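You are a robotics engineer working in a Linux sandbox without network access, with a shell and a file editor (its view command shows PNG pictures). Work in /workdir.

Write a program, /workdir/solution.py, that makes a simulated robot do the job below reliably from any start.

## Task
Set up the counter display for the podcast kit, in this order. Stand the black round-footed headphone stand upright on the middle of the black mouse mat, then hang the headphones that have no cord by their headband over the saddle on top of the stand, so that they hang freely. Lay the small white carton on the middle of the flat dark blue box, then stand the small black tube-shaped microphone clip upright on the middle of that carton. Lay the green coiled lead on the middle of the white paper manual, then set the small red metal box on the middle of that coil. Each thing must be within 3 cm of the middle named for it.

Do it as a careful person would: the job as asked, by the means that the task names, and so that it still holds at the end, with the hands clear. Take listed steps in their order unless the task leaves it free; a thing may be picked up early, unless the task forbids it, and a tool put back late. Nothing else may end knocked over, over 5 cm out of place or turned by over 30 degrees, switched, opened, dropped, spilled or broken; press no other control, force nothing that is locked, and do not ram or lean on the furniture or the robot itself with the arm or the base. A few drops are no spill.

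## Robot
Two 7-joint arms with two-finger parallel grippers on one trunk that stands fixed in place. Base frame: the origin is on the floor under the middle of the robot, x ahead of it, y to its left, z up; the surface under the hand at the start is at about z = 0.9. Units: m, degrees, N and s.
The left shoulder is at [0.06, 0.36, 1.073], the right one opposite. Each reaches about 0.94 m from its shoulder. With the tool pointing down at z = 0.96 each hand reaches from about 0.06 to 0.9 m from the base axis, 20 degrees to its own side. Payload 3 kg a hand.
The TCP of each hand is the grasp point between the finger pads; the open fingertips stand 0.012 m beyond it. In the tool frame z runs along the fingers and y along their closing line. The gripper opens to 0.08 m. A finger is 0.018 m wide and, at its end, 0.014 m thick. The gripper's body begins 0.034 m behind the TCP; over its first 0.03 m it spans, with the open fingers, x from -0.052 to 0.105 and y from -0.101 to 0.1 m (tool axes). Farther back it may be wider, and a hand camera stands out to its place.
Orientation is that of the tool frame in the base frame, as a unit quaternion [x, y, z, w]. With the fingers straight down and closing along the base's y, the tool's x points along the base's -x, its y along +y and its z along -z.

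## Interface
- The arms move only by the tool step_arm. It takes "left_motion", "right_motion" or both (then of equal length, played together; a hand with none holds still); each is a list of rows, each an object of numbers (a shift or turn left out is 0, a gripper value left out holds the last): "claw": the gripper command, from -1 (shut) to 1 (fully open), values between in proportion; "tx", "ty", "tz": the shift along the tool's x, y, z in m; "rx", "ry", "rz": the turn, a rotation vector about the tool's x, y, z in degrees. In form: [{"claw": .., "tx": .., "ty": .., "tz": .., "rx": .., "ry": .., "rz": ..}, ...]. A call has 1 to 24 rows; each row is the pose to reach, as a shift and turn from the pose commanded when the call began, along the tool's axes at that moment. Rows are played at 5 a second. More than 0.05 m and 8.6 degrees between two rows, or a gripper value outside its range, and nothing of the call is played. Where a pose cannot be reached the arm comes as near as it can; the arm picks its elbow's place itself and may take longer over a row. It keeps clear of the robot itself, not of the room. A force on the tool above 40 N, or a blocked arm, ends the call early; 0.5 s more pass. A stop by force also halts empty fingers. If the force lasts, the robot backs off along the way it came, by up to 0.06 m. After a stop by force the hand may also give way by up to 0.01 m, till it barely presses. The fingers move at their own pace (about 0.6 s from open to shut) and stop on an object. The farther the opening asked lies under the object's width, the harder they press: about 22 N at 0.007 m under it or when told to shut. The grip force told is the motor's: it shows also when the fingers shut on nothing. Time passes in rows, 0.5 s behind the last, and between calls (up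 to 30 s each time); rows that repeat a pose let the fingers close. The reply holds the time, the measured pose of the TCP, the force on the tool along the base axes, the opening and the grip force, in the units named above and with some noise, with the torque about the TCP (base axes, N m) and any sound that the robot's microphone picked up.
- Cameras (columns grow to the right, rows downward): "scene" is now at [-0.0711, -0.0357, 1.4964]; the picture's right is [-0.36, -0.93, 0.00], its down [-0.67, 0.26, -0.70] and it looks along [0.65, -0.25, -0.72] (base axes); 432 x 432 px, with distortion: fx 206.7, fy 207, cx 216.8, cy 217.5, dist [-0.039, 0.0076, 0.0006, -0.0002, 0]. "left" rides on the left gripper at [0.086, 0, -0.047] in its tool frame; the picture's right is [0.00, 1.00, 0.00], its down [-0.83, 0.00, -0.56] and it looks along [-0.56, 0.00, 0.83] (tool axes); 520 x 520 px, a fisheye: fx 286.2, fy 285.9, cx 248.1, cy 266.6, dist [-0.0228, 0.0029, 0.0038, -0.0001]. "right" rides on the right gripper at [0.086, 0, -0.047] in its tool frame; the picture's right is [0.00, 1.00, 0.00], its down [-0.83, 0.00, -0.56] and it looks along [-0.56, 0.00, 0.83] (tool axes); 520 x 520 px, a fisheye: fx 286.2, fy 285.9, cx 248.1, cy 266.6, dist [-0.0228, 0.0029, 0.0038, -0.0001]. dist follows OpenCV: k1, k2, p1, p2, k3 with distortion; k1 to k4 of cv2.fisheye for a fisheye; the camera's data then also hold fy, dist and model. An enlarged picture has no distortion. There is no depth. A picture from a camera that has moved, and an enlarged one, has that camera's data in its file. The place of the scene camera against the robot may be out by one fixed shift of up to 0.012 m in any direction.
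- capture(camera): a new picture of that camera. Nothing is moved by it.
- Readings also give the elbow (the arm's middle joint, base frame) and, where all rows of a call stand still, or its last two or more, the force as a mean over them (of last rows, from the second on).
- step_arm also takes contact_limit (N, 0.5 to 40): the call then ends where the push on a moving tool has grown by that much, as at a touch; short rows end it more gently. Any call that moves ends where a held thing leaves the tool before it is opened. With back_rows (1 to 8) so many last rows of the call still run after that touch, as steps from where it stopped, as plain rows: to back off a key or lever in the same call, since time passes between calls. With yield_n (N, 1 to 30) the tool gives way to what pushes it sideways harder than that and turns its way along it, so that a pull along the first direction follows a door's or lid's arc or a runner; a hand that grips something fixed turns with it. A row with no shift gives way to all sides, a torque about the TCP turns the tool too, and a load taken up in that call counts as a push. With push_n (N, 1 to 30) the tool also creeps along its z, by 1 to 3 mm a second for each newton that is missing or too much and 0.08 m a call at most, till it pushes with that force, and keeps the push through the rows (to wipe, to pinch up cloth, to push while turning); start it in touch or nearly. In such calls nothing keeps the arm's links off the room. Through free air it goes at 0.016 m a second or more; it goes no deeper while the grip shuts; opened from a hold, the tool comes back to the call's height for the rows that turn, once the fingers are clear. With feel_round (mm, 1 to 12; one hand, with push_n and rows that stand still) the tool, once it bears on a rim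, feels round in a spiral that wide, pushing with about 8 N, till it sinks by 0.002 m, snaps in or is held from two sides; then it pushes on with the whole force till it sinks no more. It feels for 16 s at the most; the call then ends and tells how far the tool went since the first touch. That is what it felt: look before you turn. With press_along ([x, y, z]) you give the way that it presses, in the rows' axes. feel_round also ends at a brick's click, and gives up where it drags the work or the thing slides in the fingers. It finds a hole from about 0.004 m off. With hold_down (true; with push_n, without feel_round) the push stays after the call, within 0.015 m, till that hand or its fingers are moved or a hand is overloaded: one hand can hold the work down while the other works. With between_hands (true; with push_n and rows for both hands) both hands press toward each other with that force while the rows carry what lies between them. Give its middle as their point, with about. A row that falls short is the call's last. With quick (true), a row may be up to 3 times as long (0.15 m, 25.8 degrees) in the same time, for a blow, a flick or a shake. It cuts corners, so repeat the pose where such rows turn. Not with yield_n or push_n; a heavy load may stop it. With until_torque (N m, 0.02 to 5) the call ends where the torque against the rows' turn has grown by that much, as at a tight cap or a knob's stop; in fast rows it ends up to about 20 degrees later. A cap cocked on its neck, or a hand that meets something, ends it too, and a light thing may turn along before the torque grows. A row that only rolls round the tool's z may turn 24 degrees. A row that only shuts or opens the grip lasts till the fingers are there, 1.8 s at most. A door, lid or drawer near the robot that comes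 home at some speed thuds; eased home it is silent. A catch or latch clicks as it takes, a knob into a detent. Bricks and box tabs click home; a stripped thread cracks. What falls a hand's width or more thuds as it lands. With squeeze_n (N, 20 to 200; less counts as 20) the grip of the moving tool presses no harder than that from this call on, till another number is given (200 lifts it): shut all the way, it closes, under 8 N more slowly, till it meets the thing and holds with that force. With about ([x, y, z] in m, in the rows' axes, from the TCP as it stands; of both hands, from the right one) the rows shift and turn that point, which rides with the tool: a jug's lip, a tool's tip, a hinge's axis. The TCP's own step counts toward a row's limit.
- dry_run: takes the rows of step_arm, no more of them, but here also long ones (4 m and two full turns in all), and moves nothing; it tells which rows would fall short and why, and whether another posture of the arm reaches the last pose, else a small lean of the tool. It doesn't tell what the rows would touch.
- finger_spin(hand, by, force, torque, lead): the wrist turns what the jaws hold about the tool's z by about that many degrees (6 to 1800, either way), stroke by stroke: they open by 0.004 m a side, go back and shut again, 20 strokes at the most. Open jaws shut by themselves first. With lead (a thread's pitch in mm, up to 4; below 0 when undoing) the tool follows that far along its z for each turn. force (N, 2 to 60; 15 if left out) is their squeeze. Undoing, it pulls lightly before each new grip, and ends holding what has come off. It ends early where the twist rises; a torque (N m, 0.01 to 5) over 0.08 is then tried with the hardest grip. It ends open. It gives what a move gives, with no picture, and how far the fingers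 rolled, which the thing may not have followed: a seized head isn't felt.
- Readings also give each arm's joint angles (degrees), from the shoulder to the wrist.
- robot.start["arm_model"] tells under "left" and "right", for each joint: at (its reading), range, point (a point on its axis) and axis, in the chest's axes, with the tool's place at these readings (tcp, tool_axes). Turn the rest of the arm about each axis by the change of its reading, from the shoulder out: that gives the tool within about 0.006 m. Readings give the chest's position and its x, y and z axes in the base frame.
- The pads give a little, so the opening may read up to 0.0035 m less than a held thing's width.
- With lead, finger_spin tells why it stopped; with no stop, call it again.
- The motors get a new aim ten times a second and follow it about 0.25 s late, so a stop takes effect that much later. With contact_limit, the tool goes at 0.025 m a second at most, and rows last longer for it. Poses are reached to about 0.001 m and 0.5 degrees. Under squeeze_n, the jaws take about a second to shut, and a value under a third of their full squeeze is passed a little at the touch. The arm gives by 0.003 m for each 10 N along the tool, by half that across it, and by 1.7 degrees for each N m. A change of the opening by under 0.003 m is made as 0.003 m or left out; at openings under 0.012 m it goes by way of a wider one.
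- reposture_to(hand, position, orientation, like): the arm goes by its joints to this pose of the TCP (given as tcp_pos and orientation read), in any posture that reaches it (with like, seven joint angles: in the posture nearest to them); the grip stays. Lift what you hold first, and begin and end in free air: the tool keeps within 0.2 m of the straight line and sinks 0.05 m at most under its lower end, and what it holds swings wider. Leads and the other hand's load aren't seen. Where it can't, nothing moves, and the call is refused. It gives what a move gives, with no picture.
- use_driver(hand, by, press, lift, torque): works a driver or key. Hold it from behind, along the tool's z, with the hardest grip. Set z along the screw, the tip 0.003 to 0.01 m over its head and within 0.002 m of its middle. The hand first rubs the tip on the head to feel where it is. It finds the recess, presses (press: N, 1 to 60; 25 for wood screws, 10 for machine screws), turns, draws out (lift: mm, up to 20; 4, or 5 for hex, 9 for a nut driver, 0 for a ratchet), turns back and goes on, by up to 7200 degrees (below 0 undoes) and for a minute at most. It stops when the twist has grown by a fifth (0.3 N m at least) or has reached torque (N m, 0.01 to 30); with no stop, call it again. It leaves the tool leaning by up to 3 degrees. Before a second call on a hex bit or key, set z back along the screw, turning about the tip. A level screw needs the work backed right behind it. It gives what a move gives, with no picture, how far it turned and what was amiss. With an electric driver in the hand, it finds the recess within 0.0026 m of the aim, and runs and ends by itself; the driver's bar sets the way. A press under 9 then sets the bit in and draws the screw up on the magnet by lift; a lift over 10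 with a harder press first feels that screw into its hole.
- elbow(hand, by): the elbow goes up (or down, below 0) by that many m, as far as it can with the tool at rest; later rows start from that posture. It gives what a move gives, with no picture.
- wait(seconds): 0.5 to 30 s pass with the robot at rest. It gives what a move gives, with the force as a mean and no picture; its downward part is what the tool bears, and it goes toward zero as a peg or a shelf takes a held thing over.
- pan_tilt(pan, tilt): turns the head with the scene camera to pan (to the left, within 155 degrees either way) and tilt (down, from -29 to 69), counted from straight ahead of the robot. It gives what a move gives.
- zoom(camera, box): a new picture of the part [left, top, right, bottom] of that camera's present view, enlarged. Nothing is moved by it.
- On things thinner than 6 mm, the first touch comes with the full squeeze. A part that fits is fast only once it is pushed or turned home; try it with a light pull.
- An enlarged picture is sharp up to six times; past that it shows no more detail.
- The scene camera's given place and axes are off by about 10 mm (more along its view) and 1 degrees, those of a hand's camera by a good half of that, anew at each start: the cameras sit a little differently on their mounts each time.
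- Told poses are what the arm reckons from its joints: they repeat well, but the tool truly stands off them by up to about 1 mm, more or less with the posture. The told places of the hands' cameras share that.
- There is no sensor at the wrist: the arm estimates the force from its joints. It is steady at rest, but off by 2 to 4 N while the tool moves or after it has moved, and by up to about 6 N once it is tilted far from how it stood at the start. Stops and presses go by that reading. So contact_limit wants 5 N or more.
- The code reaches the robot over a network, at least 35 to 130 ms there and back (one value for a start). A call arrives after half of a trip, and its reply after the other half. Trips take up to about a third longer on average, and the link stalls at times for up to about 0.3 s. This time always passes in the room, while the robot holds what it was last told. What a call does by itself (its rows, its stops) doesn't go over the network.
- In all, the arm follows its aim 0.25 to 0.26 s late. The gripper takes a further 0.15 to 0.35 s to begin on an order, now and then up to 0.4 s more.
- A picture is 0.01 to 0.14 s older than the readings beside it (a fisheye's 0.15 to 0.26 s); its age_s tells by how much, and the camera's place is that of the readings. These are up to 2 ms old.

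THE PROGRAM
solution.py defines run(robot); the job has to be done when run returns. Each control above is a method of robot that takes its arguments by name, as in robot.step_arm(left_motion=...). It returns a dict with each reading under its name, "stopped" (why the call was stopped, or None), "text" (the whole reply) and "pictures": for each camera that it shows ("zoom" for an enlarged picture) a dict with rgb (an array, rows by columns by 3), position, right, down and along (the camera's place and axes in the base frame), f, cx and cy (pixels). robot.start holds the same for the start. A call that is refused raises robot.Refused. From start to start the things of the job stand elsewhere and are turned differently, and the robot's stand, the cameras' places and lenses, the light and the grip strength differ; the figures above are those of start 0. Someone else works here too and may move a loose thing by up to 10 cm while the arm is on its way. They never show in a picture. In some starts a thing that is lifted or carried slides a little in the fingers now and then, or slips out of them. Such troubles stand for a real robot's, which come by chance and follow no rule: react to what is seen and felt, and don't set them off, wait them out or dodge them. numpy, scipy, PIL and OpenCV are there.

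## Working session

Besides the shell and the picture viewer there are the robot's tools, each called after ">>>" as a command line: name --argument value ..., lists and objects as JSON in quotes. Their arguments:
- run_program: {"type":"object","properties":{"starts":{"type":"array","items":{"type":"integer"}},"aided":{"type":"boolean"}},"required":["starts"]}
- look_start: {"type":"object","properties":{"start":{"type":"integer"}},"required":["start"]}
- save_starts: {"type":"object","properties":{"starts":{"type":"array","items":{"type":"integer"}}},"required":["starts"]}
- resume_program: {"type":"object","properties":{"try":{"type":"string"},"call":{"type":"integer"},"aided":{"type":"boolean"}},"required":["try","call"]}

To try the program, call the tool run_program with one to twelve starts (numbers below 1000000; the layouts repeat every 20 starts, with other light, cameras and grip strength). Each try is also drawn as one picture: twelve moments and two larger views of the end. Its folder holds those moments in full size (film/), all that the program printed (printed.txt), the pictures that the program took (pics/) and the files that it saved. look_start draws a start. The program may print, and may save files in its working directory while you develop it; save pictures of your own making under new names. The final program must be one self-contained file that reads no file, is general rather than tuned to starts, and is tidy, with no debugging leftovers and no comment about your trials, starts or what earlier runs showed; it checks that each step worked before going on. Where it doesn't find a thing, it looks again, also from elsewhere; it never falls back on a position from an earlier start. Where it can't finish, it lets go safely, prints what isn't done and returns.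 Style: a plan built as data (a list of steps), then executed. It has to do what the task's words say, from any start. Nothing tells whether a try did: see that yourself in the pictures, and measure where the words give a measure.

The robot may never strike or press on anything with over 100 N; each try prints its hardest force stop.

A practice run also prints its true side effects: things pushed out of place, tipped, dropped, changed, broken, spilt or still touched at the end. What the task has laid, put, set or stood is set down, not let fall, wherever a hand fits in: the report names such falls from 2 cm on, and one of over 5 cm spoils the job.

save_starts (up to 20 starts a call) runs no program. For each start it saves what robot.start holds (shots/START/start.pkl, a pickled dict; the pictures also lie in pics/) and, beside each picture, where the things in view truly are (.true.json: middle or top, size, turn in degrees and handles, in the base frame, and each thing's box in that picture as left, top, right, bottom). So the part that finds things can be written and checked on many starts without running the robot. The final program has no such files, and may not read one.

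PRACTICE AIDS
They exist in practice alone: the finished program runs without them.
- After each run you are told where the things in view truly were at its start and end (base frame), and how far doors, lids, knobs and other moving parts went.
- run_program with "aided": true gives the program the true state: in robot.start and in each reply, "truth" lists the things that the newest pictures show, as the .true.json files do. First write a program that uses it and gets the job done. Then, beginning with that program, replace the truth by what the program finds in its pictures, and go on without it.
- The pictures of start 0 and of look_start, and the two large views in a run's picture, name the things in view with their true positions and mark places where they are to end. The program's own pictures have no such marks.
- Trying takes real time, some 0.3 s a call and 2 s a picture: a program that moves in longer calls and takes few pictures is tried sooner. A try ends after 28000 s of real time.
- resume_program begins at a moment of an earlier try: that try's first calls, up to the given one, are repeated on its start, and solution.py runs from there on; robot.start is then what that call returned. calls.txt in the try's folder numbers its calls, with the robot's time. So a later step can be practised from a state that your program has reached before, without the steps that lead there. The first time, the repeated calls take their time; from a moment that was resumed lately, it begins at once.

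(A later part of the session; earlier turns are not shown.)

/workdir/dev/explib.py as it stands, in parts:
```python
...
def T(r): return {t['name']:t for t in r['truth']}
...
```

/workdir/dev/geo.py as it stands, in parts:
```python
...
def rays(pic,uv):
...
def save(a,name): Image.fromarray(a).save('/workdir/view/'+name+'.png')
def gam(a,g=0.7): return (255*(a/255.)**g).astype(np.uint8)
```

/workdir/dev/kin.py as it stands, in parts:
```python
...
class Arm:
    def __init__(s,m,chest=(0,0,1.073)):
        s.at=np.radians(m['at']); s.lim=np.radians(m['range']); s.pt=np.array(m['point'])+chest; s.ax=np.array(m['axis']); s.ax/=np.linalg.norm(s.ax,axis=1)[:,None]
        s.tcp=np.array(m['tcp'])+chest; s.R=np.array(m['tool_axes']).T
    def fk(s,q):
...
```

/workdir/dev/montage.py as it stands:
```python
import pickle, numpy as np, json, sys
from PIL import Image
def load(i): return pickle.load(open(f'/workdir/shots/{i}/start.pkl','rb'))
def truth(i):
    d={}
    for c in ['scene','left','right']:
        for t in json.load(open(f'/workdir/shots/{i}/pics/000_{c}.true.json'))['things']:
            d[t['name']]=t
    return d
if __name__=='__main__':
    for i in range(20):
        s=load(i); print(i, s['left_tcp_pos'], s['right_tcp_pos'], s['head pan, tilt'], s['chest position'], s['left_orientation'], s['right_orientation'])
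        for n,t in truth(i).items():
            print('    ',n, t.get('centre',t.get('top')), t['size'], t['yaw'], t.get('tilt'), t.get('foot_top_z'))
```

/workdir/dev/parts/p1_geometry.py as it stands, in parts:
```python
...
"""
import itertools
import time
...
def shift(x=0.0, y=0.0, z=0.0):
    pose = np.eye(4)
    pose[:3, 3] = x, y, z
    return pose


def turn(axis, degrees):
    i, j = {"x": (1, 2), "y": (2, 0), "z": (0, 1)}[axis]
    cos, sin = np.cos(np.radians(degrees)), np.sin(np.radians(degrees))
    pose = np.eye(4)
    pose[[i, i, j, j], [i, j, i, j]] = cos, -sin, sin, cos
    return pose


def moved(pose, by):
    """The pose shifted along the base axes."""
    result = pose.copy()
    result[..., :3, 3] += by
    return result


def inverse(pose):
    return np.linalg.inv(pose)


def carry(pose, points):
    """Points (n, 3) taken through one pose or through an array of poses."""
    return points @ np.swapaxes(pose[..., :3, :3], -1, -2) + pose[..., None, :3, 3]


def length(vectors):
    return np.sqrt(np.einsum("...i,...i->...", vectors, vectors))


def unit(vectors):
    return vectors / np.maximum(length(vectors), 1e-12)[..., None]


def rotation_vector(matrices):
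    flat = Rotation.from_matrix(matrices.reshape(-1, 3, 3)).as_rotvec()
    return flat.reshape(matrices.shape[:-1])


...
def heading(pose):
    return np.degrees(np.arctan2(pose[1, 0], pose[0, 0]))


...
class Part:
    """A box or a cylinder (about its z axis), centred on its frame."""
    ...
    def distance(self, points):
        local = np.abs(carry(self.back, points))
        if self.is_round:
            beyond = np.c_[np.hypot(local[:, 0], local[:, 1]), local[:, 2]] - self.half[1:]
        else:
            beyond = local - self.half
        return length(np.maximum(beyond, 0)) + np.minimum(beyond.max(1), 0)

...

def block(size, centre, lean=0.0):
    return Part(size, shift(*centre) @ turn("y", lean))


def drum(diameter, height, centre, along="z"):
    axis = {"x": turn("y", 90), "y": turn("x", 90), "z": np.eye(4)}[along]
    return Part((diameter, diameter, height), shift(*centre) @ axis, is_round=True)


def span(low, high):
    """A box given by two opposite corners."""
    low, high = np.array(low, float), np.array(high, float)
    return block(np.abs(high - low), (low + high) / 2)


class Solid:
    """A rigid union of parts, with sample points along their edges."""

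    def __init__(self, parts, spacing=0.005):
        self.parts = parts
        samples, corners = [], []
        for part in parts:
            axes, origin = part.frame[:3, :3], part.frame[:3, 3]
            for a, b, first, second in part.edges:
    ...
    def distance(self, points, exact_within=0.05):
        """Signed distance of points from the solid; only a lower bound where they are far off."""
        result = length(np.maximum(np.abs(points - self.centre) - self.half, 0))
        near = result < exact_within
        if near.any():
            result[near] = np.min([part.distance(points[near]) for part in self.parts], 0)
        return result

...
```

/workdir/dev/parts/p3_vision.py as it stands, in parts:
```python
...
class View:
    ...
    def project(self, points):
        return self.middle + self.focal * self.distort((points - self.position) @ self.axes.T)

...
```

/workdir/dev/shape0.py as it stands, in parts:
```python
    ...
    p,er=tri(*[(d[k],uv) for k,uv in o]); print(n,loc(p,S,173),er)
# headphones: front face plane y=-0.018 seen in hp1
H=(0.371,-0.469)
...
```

View /workdir/view/a.png

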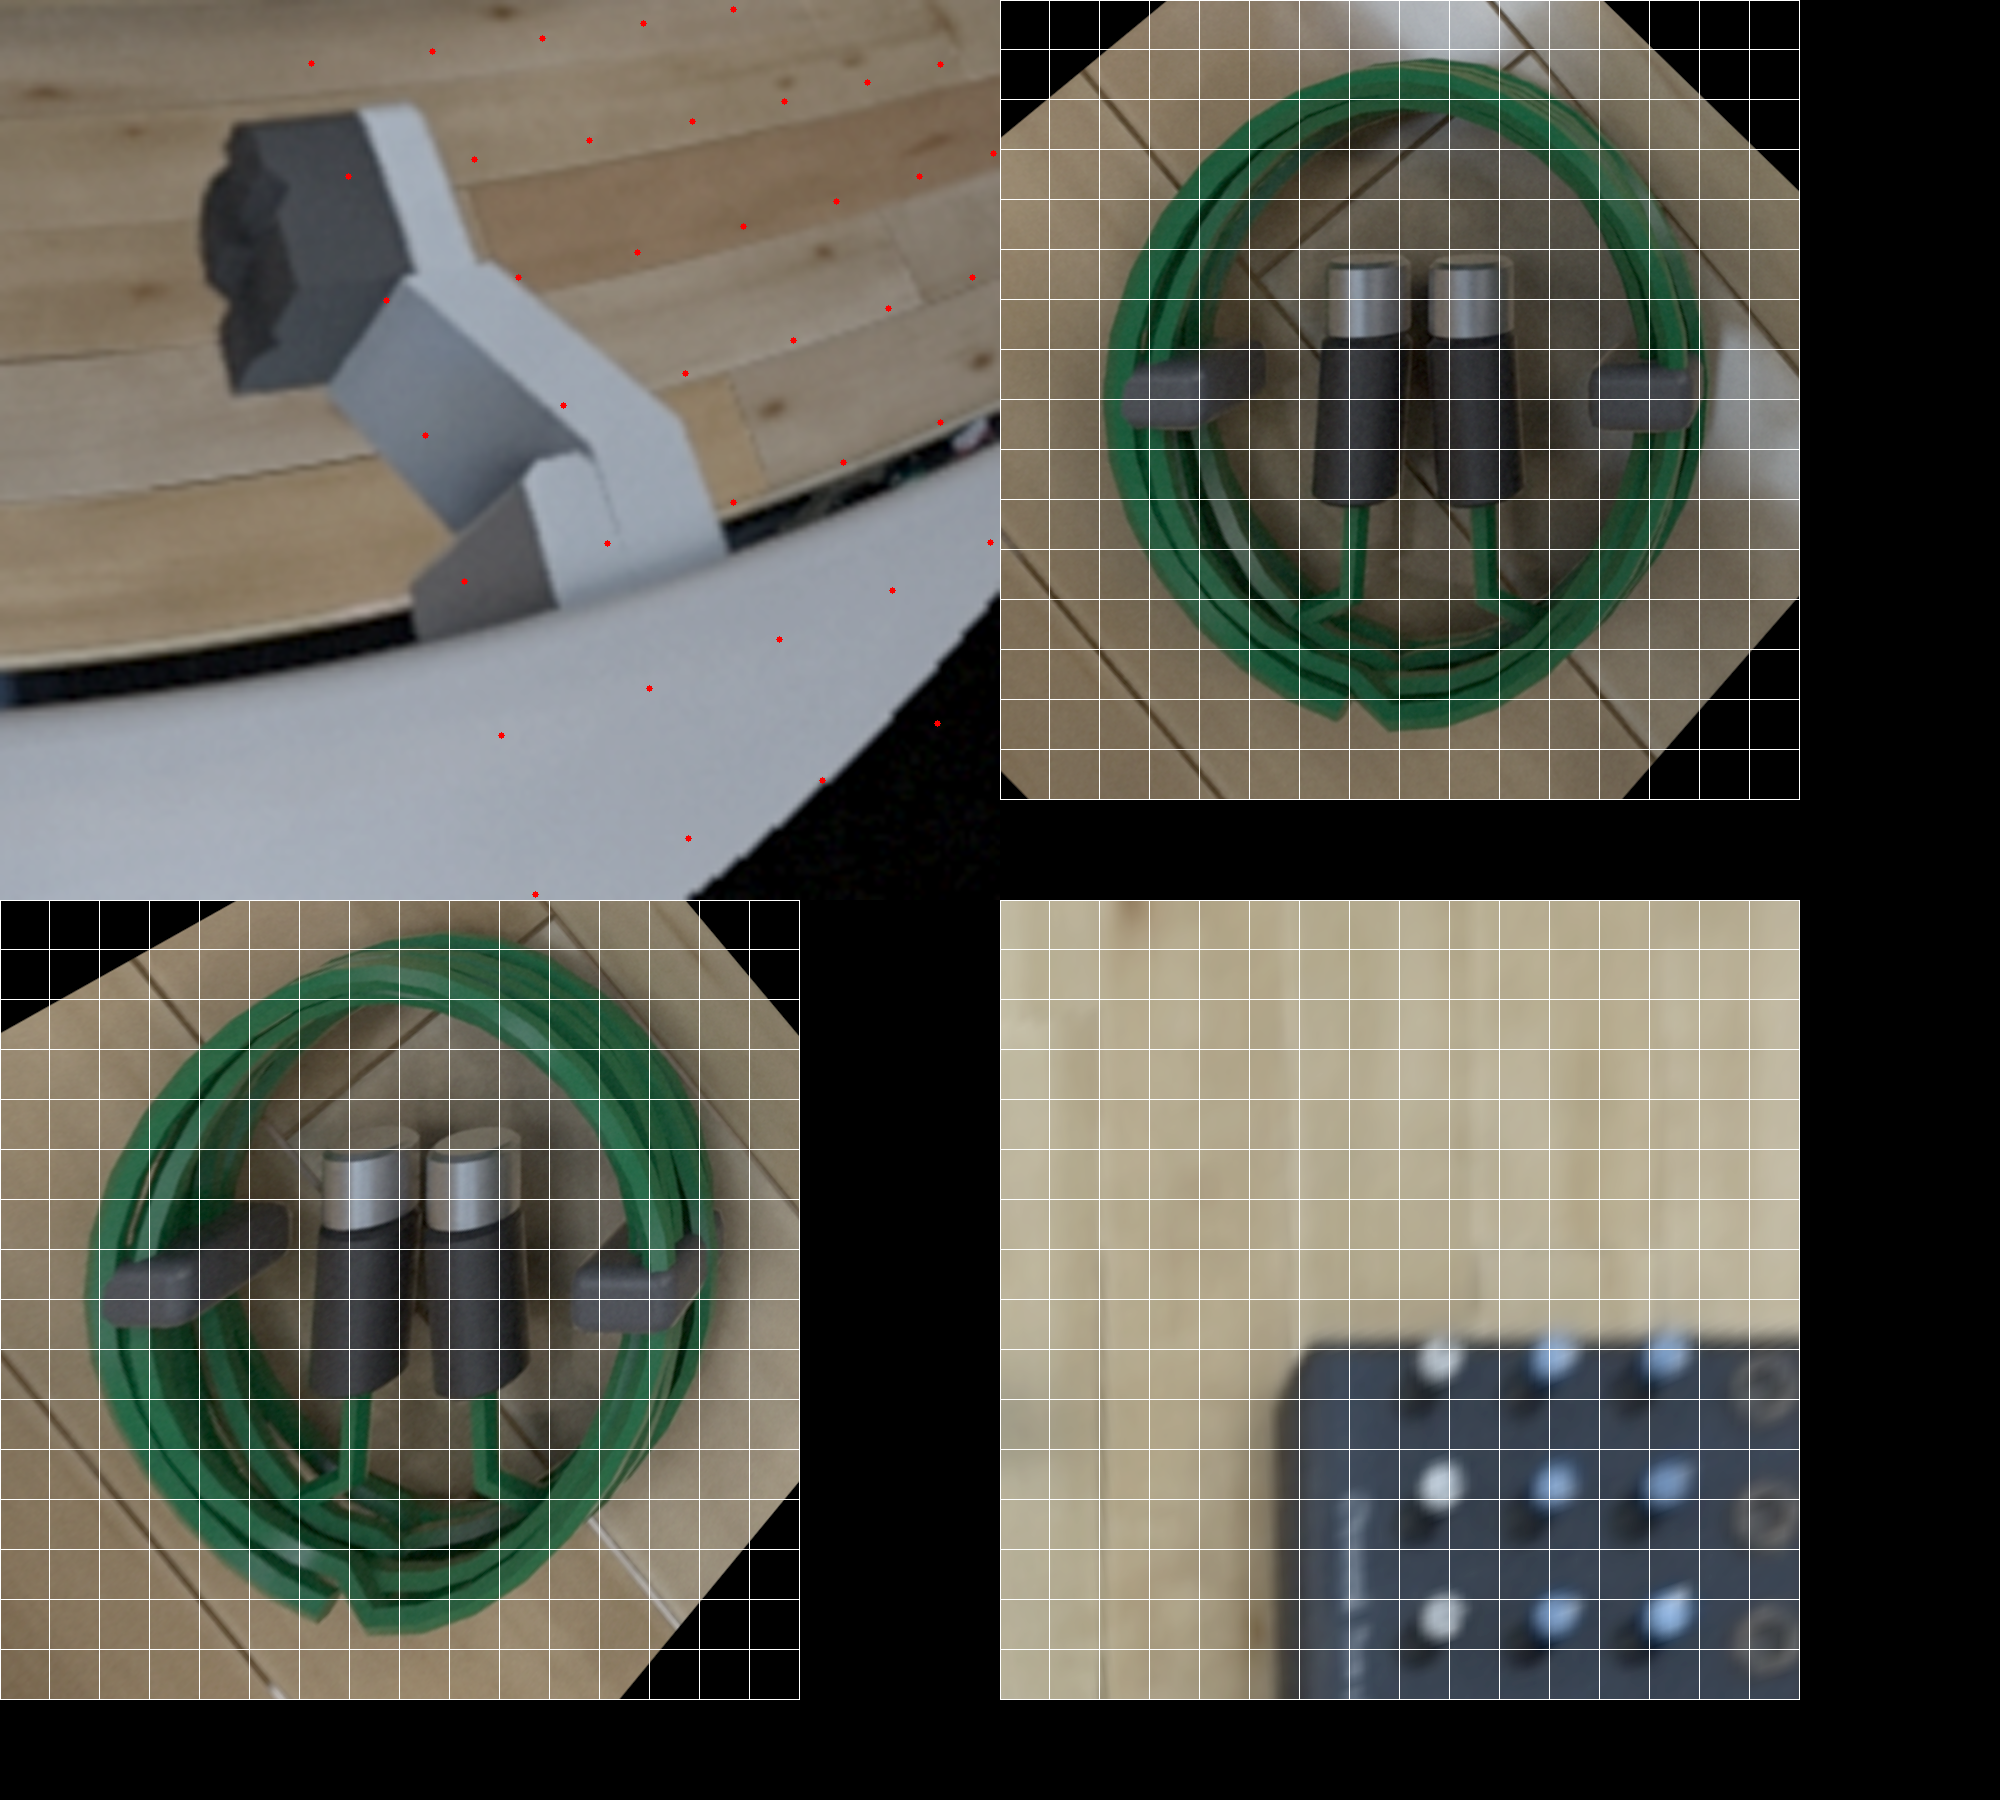

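```bash
cd /workdir; python - <<'E'
import re
p='dev/parts/p1_geometry.py'
s=open(p).read()
s=s.replace('''def block(size, centre, lean=0.0):
    return Part(size, shift(*centre) @ turn("y", lean))
''','''def block(size, centre, axis="z", degrees=0.0):
    return Part(size, shift(*centre) @ turn(axis, degrees))
''')
s=s.replace('''class Solid:''','''def rod(start, end, diameter):
    way = np.subtract(end, start)
    frame = (shift(*np.add(start, way / 2)) @ turn("z", np.degrees(np.arctan2(way[1], way[0])))
             @ turn("y", np.degrees(np.arccos(unit(way)[2]))))
    return Part((diameter, diameter, length(way)), frame, is_round=True)


class Solid:''')
open(p,'w').write(s)
E
cat > dev/parts/p2_kit.py <<'E'
# ------------------------------------------------------------------------------------------------
# The things and the room
# ------------------------------------------------------------------------------------------------

COUNTER_TOP = 0.9
COUNTER_DEPTH = 0.65
WALL_TOP = 1.315
FULL_OPENING = 0.08
POINTING_DOWN = turn("y", 180)
UPRIGHT = np.eye(4)


@dataclass
class Grip:
    """A way to hold a thing: the tool in the thing's frame, and the jaws' width and opening."""
    tool: np.ndarray
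    width: float
    opening: float
    cost: float


def pinches(point, closing, width, opening, cost=0.0):
    """The grips at a point that close along a line, from all sides of that line."""
    across = unit(np.array(closing, float))
    along = unit(np.cross(across, np.cross(across, [0, 0, 1] if abs(across[2]) < 0.9 else [0, 1, 0])))
    tool = shift(*point)
    tool[:3, :3] = np.c_[np.cross(across, along), across, along]
    return [Grip(tool @ turn("z", flip) @ turn("y", lean), width, opening, cost)
            for flip in (0, 180) for lean in range(0, 360, 15)]


class Kind:
    """What is known beforehand of a thing.

    looks: its parts by colour, the chief colour first; symmetry: the turn about its upright axis
    that leaves it unchanged; fallen: the other ways in which it can rest; roughness: how loosely
    the model follows its outline; give: how far it may lie off level, in degrees.
    """

    def __init__(self, looks, symmetry, grips=(), fallen=(), unseen=(), roughness=1.0, give=0.3):
        self.looks = {colour: Solid(parts) for colour, parts in looks.items()}
        self.colour = next(iter(looks))
        self.solid = Solid(sum(looks.values(), []) + list(unseen))
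        self.symmetry, self.grips, self.roughness = symmetry, list(grips), roughness
        self.height = self.solid.corners[:, 2].max()
        self.spread = np.array([0.02, 0.02, 0.0005 + 0.0015 * give, give, give, 15])
        self.rests = [UPRIGHT] + [self.grounded(rest) for rest in fallen]
        self.search_cell = float(np.clip(self.solid.radius / 15, 0.004, 0.007))
        self.templates = {}

    def grounded(self, rest):
        corners = carry(rest, self.solid.corners)
        return moved(rest, -np.r_[self.middle(rest)[:2], corners[:, 2].min()])

    def middle(self, pose):
        return carry(pose, self.solid.centre[None])[..., 0, :]

    def yaws(self, rest, step):
        return np.arange(0, self.symmetry if rest is UPRIGHT else 360, step)

    def slices(self, rest, reach):
        """Level cuts through the thing's chief colour, as heights with templates to search by."""
        if id(rest) not in self.templates:
            look = self.looks[self.colour]
            top = carry(rest, look.corners)[:, 2].max()
            count = int(np.ceil(top / 0.035))
            steps = np.arange(-reach, reach + 1) * self.search_cell
            self.templates[id(rest)] = []
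            for low in np.arange(count) * top / count:
                heights = np.arange(low + 0.001, low + top / count, 0.004)
                grid = np.stack(np.meshgrid(steps, steps, heights, indexing="ij"), -1)
                inside = look.distance(carry(inverse(rest), grid.reshape(-1, 3)), 0.005) < 0.002
                inside = inside.reshape(grid.shape[:3])
                if inside.any():
                    height = np.average(heights, weights=inside.sum((0, 1)))
                    self.templates[id(rest)].append((height, inside.any(2).astype(np.float32)))
        return self.templates[id(rest)]


def stand_kind():
    parts = [drum(0.124, 0.009, (0, 0, 0.0045)), drum(0.011, 0.206, (0, 0.056, 0.111)),
             span((-0.013, -0.022, 0.213), (0.013, 0.065, 0.221))]
    grips = pinches((0, 0.004, 0.217), (1, 0, 0), 0.026, 0.06)
    return Kind({"dark": parts}, 360, grips)


def headphones_kind():
    underside = np.array([(0.014, 0.196), (0.042, 0.185), (0.062, 0.167), (0.075, 0.142)])
    dark, silver = [block((0.031, 0.036, 0.011), (0, 0, 0.2015))], []
    for side in (-1, 1):
        for start, end in zip(underside, underside[1:]):
            way = unit(end - start)
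            x, z = (start + end) / 2 + 0.0055 * np.array([-way[1], way[0]])
            slope = np.degrees(np.arctan2(-way[1], way[0]))
            dark.append(block((length(end - start) + 0.003, 0.036, 0.011), (side * x, 0, z),
                              "y", side * slope))
        dark += [drum(0.096, 0.028, (side * 0.046, 0, 0.048), "x"),
                 block((0.007, 0.024, 0.04), (side * 0.08, 0, 0.092))]
        silver += [drum(0.092, 0.014, (side * 0.067, 0, 0.048), "x"),
                   drum(0.062, 0.011, (side * 0.0795, 0, 0.048), "x"),
                   block((0.011, 0.04, 0.04), (side * 0.083, 0, 0.13))]
    grips = pinches((0, 0, 0.206), (0, 1, 0), 0.036, 0.065)
    return Kind({"dark": dark}, 180, grips, unseen=silver, roughness=1.3)


def clip_kind():
    parts = [drum(0.022, 0.026, (0, 0, 0.013)), drum(0.037, 0.045, (0, 0, 0.0475))]
    grips = [grip for yaw in range(0, 180, 30)
             for grip in pinches((0, 0, 0.053), turn("z", yaw)[:3, 0], 0.037, 0.065)]
    return Kind({"dark": parts}, 1, grips)


def coil_kind():
    radii = np.array([0.054, 0.061])
    angles = np.radians(np.arange(0, 361, 20) + 10)
    ring = np.c_[np.cos(angles), np.sin(angles)] * radii
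    green, grips = [], []
    for start, end in zip(ring, ring[1:]):
        way = end - start
        green.append(block((length(way) + 0.002, 0.015, 0.026), (*(start + end) / 2, 0.015),
                           "z", np.degrees(np.arctan2(way[1], way[0]))))
    for angle in np.radians([90, 75, 105, 30, 150, -30, -150]):
        spot = np.array([np.cos(angle), np.sin(angle)])
        grips += pinches((*spot * radii, 0.021), (*spot / radii, 0), 0.017, 0.027)
    dark, silver, cords = [], [], []
    for side in (-1, 1):
        dark += [block((0.018, 0.012, 0.03), (side * 0.048, 0, 0.015)),
                 drum(0.019, 0.033, (side * 0.011, -0.0055, 0.014), "y")]
        silver.append(drum(0.017, 0.016, (side * 0.0105, 0.019, 0.014), "y"))
        cords.append(span((side * 0.01, -0.05, 0.008), (side * 0.018, -0.022, 0.018)))
    return Kind({"green": green, "dark": dark, "white": silver}, 360, grips, unseen=cords,
                roughness=1.5)


def box_kind(colour, size, grips=(), **more):
    return Kind({colour: [block(size, (0, 0, size[2] / 2))]}, 180, grips, **more)


KINDS = {
    "blue box": box_kind("blue", (0.14, 0.2, 0.05)),
    "red box": box_kind("red", (0.08, 0.052, 0.024), pinches((0, 0, 0.018), (0, 1, 0), 0.052, 0.074)),
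    "coil": coil_kind(),
    "manual": box_kind("white", (0.21, 0.15, 0.008), give=3),
    "carton": box_kind("white", (0.07, 0.16, 0.06), pinches((0, 0, 0.047), (1, 0, 0), 0.07, 0.08)),
    "mixer": box_kind("dark", (0.22, 0.22, 0.034), unseen=[block((0.19, 0.19, 0.02), (0, 0, 0.044))],
                      roughness=2),
    "headphones": headphones_kind(),
    "mat": box_kind("dark", (0.197, 0.165, 0.003)),
    "stand": stand_kind(),
    "clip": clip_kind(),
}


@dataclass(eq=False)
class Thing:
    name: str
    pose: np.ndarray = None
    held_by: str = None

    @property
    def kind(self):
        return KINDS[self.name]


class World:
    """The things, and the room about the counter, placed by the counter's front right corner."""

    def __init__(self, front, right):
        self.front, self.right, self.back = front, right, front + COUNTER_DEPTH
        self.things = {name: Thing(name) for name in KINDS}
        self.corner = shift(front, right, 0)
        wall = COUNTER_DEPTH
        self.room = [Solid(parts, spacing=0.5) for parts in (
            [span((0, 0, 0.5), (wall, 2.6, COUNTER_TOP))],
            [span((wall, 0, 0.5), (wall + 0.2, 2.6, WALL_TOP))],
            [span((wall - 0.03, 0.05, 1.21), (wall, 0.58, WALL_TOP)),
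             span((wall - 0.09, 0, 1.16), (wall, 0.14, 1.42))],
            [block((0.28, 0.17, 0.27), (-0.169, 0.144, 1.08), "z", 12)],
            [rod((-0.118, 1.54, 1.15), (-0.118, 1.54, 1.24), 0.035),
             rod((-0.118, 1.558, 1.22), (-0.118, 1.82, 1.45), 0.035),
             rod((-0.118, 1.82, 1.45), (-0.118, 2.18, 1.28), 0.035)])]

    def others(self, thing):
        return [other for other in self.things.values()
                if other is not thing and other.pose is not None]

    def bounds(self, margin=0.0):
        """The ranges of x and y on the counter in which things of the job are looked for."""
        return np.array([[self.front + margin, self.back - margin], [self.right + margin, 0.8]])

    def ends_on_counter(self, origin, rays):
        """Which rays end on the counter or on its back wall."""
        with np.errstate(divide="ignore", invalid="ignore"):
            top = origin + rays * ((COUNTER_TOP - origin[2]) / rays[:, 2])[:, None]
            wall = origin + rays * ((self.back - origin[0]) / rays[:, 0])[:, None]
        on_top = ((rays[:, 2] < 0) & (top[:, 0] > self.front + 0.012) & (top[:, 0] < self.back)
                  & (top[:, 1] > self.right + 0.012))
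        on_wall = ((rays[:, 0] > 0) & (wall[:, 2] > COUNTER_TOP) & (wall[:, 2] < WALL_TOP - 0.1)
                   & (wall[:, 1] > self.right + 0.012))
        return on_top | on_wall

    @staticmethod
    def levelled(thing):
        return shift(*thing.pose[:2, 3], COUNTER_TOP) @ turn("z", heading(thing.pose))
E
cat > dev/parts/p4_arm.py <<'E'
# ------------------------------------------------------------------------------------------------
# The arms
# ------------------------------------------------------------------------------------------------

HANDS = ("left", "right")
PALM = [span((-0.034, -0.102, -0.105), (0.034, 0.102, -0.034)),
        span((-0.052, -0.04, -0.11), (0.105, 0.04, -0.034))]
TRUNK = Solid([span((-0.3, -0.1, 0.5), (-0.02, 0.1, 1.62))], spacing=0.5)


@functools.cache
def hand_solid(opening):
    """The gripper in its tool frame."""
    inner = opening / 2
    fingers = [span((-0.009, side * (inner + near), low), (0.009, side * (inner + far), high))
               for side in (-1, 1) for near, far, low, high in (
                   (0, 0.014, -0.004, 0.012), (0.002, 0.019, -0.012, -0.004), (0.004, 0.025, -0.034, -0.012))]
    return Solid(fingers + PALM)


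class Arm:
    """Kinematics of one arm, for whole arrays of postures (joint angles in radians) at once."""

    def __init__(self, model, chest):
        self.at, self.limits = np.radians(model["at"]), np.radians(model["range"])
        self.points = carry(chest, np.array(model["point"]))
        self.axes = unit(np.array(model["axis"])) @ chest[:3, :3].T
        tool = shift(*model["tcp"])
        tool[:3, :3] = Rotation.from_matrix(np.transpose(model["tool_axes"])).as_matrix()
        self.tool = chest @ tool
        self.crosses = np.cross(self.axes[:, None], -np.eye(3))

    def frames(self, postures):
        """The tool's pose, and a point on each joint's axis with that axis."""
        angles = (postures - self.at)[..., None, None]
        swings = (np.eye(3) + np.sin(angles) * self.crosses
                  + (1 - np.cos(angles)) * (self.crosses @ self.crosses))
        steps = np.zeros(swings.shape[:-2] + (4, 4))
        steps[..., :3, :3], steps[..., 3, 3] = swings, 1
        steps[..., :3, 3] = self.points - (swings @ self.points[..., None])[..., 0]
        for joint in range(1, 7):
            steps[..., joint, :, :] = steps[..., joint - 1, :, :] @ steps[..., joint, :, :]
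        points = (steps[..., :3, :3] @ self.points[..., None])[..., 0] + steps[..., :3, 3]
        axes = (steps[..., :3, :3] @ self.axes[..., None])[..., 0]
        return steps[..., 6, :, :] @ self.tool, points, axes

    def pose(self, postures):
        return self.frames(postures)[0]

    def toward(self, postures, targets, rounds, damping=1e-4):
        """Postures moved toward the targets by the least joint motion, as the arm itself does it."""
        for _ in range(rounds):
            tool, points, axes = self.frames(postures)
            error = np.concatenate([
                targets[..., :3, 3] - tool[..., :3, 3],
                rotation_vector(targets[..., :3, :3] @ np.swapaxes(tool[..., :3, :3], -1, -2))], -1)
            effect = np.concatenate([np.cross(axes, tool[..., None, :3, 3] - points), axes], -1)
            normal = np.swapaxes(effect, -1, -2) @ effect + damping * np.eye(6)
            step = (effect @ np.linalg.solve(normal, error[..., None]))[..., 0]
            step /= np.maximum(np.abs(step).max(-1, keepdims=True) / 0.5, 1)
            postures = np.clip(postures + step, *self.limits.T)
        return postures

    def balls(self, postures):
        """Centres of balls of radii BALL_RADII that cover the arm from the shoulder to the flange."""
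        tool, points, axes = self.frames(postures)
        shoulder, upper, elbow, wrist, flange = (points[..., i, :] for i in (1, 2, 3, 5, 6))
        fore = wrist - axes[..., 4, :] * (axes[..., 4, :] * (wrist - elbow)).sum(-1, keepdims=True)
        knuckle = flange - 0.107 * tool[..., :3, 2]
        centres = [shoulder + (upper - shoulder) * share for share in (0.3, 0.45, 0.6, 0.8)]
        centres += [elbow + axes[..., 3, :] * side for side in (-0.055, 0, 0.055)]
        centres += [fore + (wrist - fore) * share for share in (0.1, 0.25, 0.4)]
        centres += [fore + (wrist - fore) * share + axes[..., 5, :] * self.side * offset
                    for share, offset in ((0.55, 0.05), (0.7, 0.075), (0.85, 0.08), (1, 0.08), (1, 0.01))]
        centres += [(wrist + knuckle) / 2, knuckle, knuckle + 0.04 * tool[..., :3, 2],
                    flange - 0.025 * tool[..., :3, 2], flange - 0.025 * tool[..., :3, 2] + 0.06 * tool[..., :3, 0]]
        return np.stack(centres, -2)


BALL_RADII = np.array([0.062] * 4 + [0.062] * 3 + [0.06] * 3 + [0.045, 0.035, 0.04, 0.055, 0.055]
                      + [0.05, 0.055, 0.05, 0.048, 0.035])
E
cat > dev/build.py <<'E'
import glob,sys
def source(upto='p9'):
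    return '\n\n'.join(open(f).read().rstrip('\n')+'\n' for f in sorted(glob.glob('/workdir/dev/parts/p*.py')) if f.split('/')[-1][:2]<=upto)
def module(upto='p9'):
    open('/workdir/dev/sol.py','w').write(source(upto))
    import importlib; sys.path.insert(0,'/workdir/dev'); importlib.invalidate_caches()
    return importlib.import_module('sol')
E
sed -i 's/^import itertools/import functools\nimport itertools/' dev/parts/p1_geometry.py
cat > dev/t_arm.py <<'E'
import sys; sys.path.insert(0,'/workdir/dev')
from geo import *
import build,time
t=time.time(); S=build.module('p4'); print('import',time.time()-t)
out=[]
def draw(pic,s):
    im=cv2.resize(gam(pic['rgb']),(800,800)); k=800/pic['rgb'].shape[0]
    for h in ('left','right'):
        a=S.Arm(s['arm_model'][h],S.shift(*s['chest position'])); a.side=1
        q=np.radians(s[h+'_joint angles']); B=a.balls(q); T=a.pose(q)
        for c,r in zip(B,S.BALL_RADII):
            d=c-pic['position']; 
            if d@pic['along']<0.1: continue
            u=S.unit(np.cross(d,[0,0,1.])); v=S.unit(np.cross(d,u)); an=np.linspace(0,6.29,30)
            uv=project(pic,c+r*(np.cos(an)[:,None]*u+np.sin(an)[:,None]*v))
            if np.abs(uv).max()<900: cv2.polylines(im,[np.int32(uv*k)],True,(255,0,0),1)
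        for part in S.hand_solid(0.08).parts:
            for e in part.edges:
                uv=project(pic,S.carry(T@part.frame,np.array(e[:2])))
                if np.abs(uv).max()<900: cv2.polylines(im,[np.int32(uv*k)],False,(0,255,0),1)
    return im
for i in (0,3,7,19):
    s=load(i); out.append(draw(s['pictures']['scene'],s))
save(grid(out,2),'a')
E
python dev/t_arm.py
```

```text
Traceback (most recent call last):
  File "/workdir/dev/t_arm.py", line 4, in <module>
    t=time.time(); S=build.module('p4'); print('import',time.time()-t)
                     ~~~~~~~~~~~~^^^^^^
  File "/workdir/dev/build.py", line 7, in module
    return importlib.import_module('sol')
           ~~~~~~~~~~~~~~~~~~~~~~~^^^^^^^
  File "/workdir/dev/sol.py", line 511, in <module>
    class Vision:
  File "/workdir/dev/sol.py", line 605, in Vision
    def refine(self, thing, start, views, spread=None, axes=np.eye(3), reaches=REACHES):
                                                                               ^^^^^^^
NameError: name 'REACHES' is not defined
```

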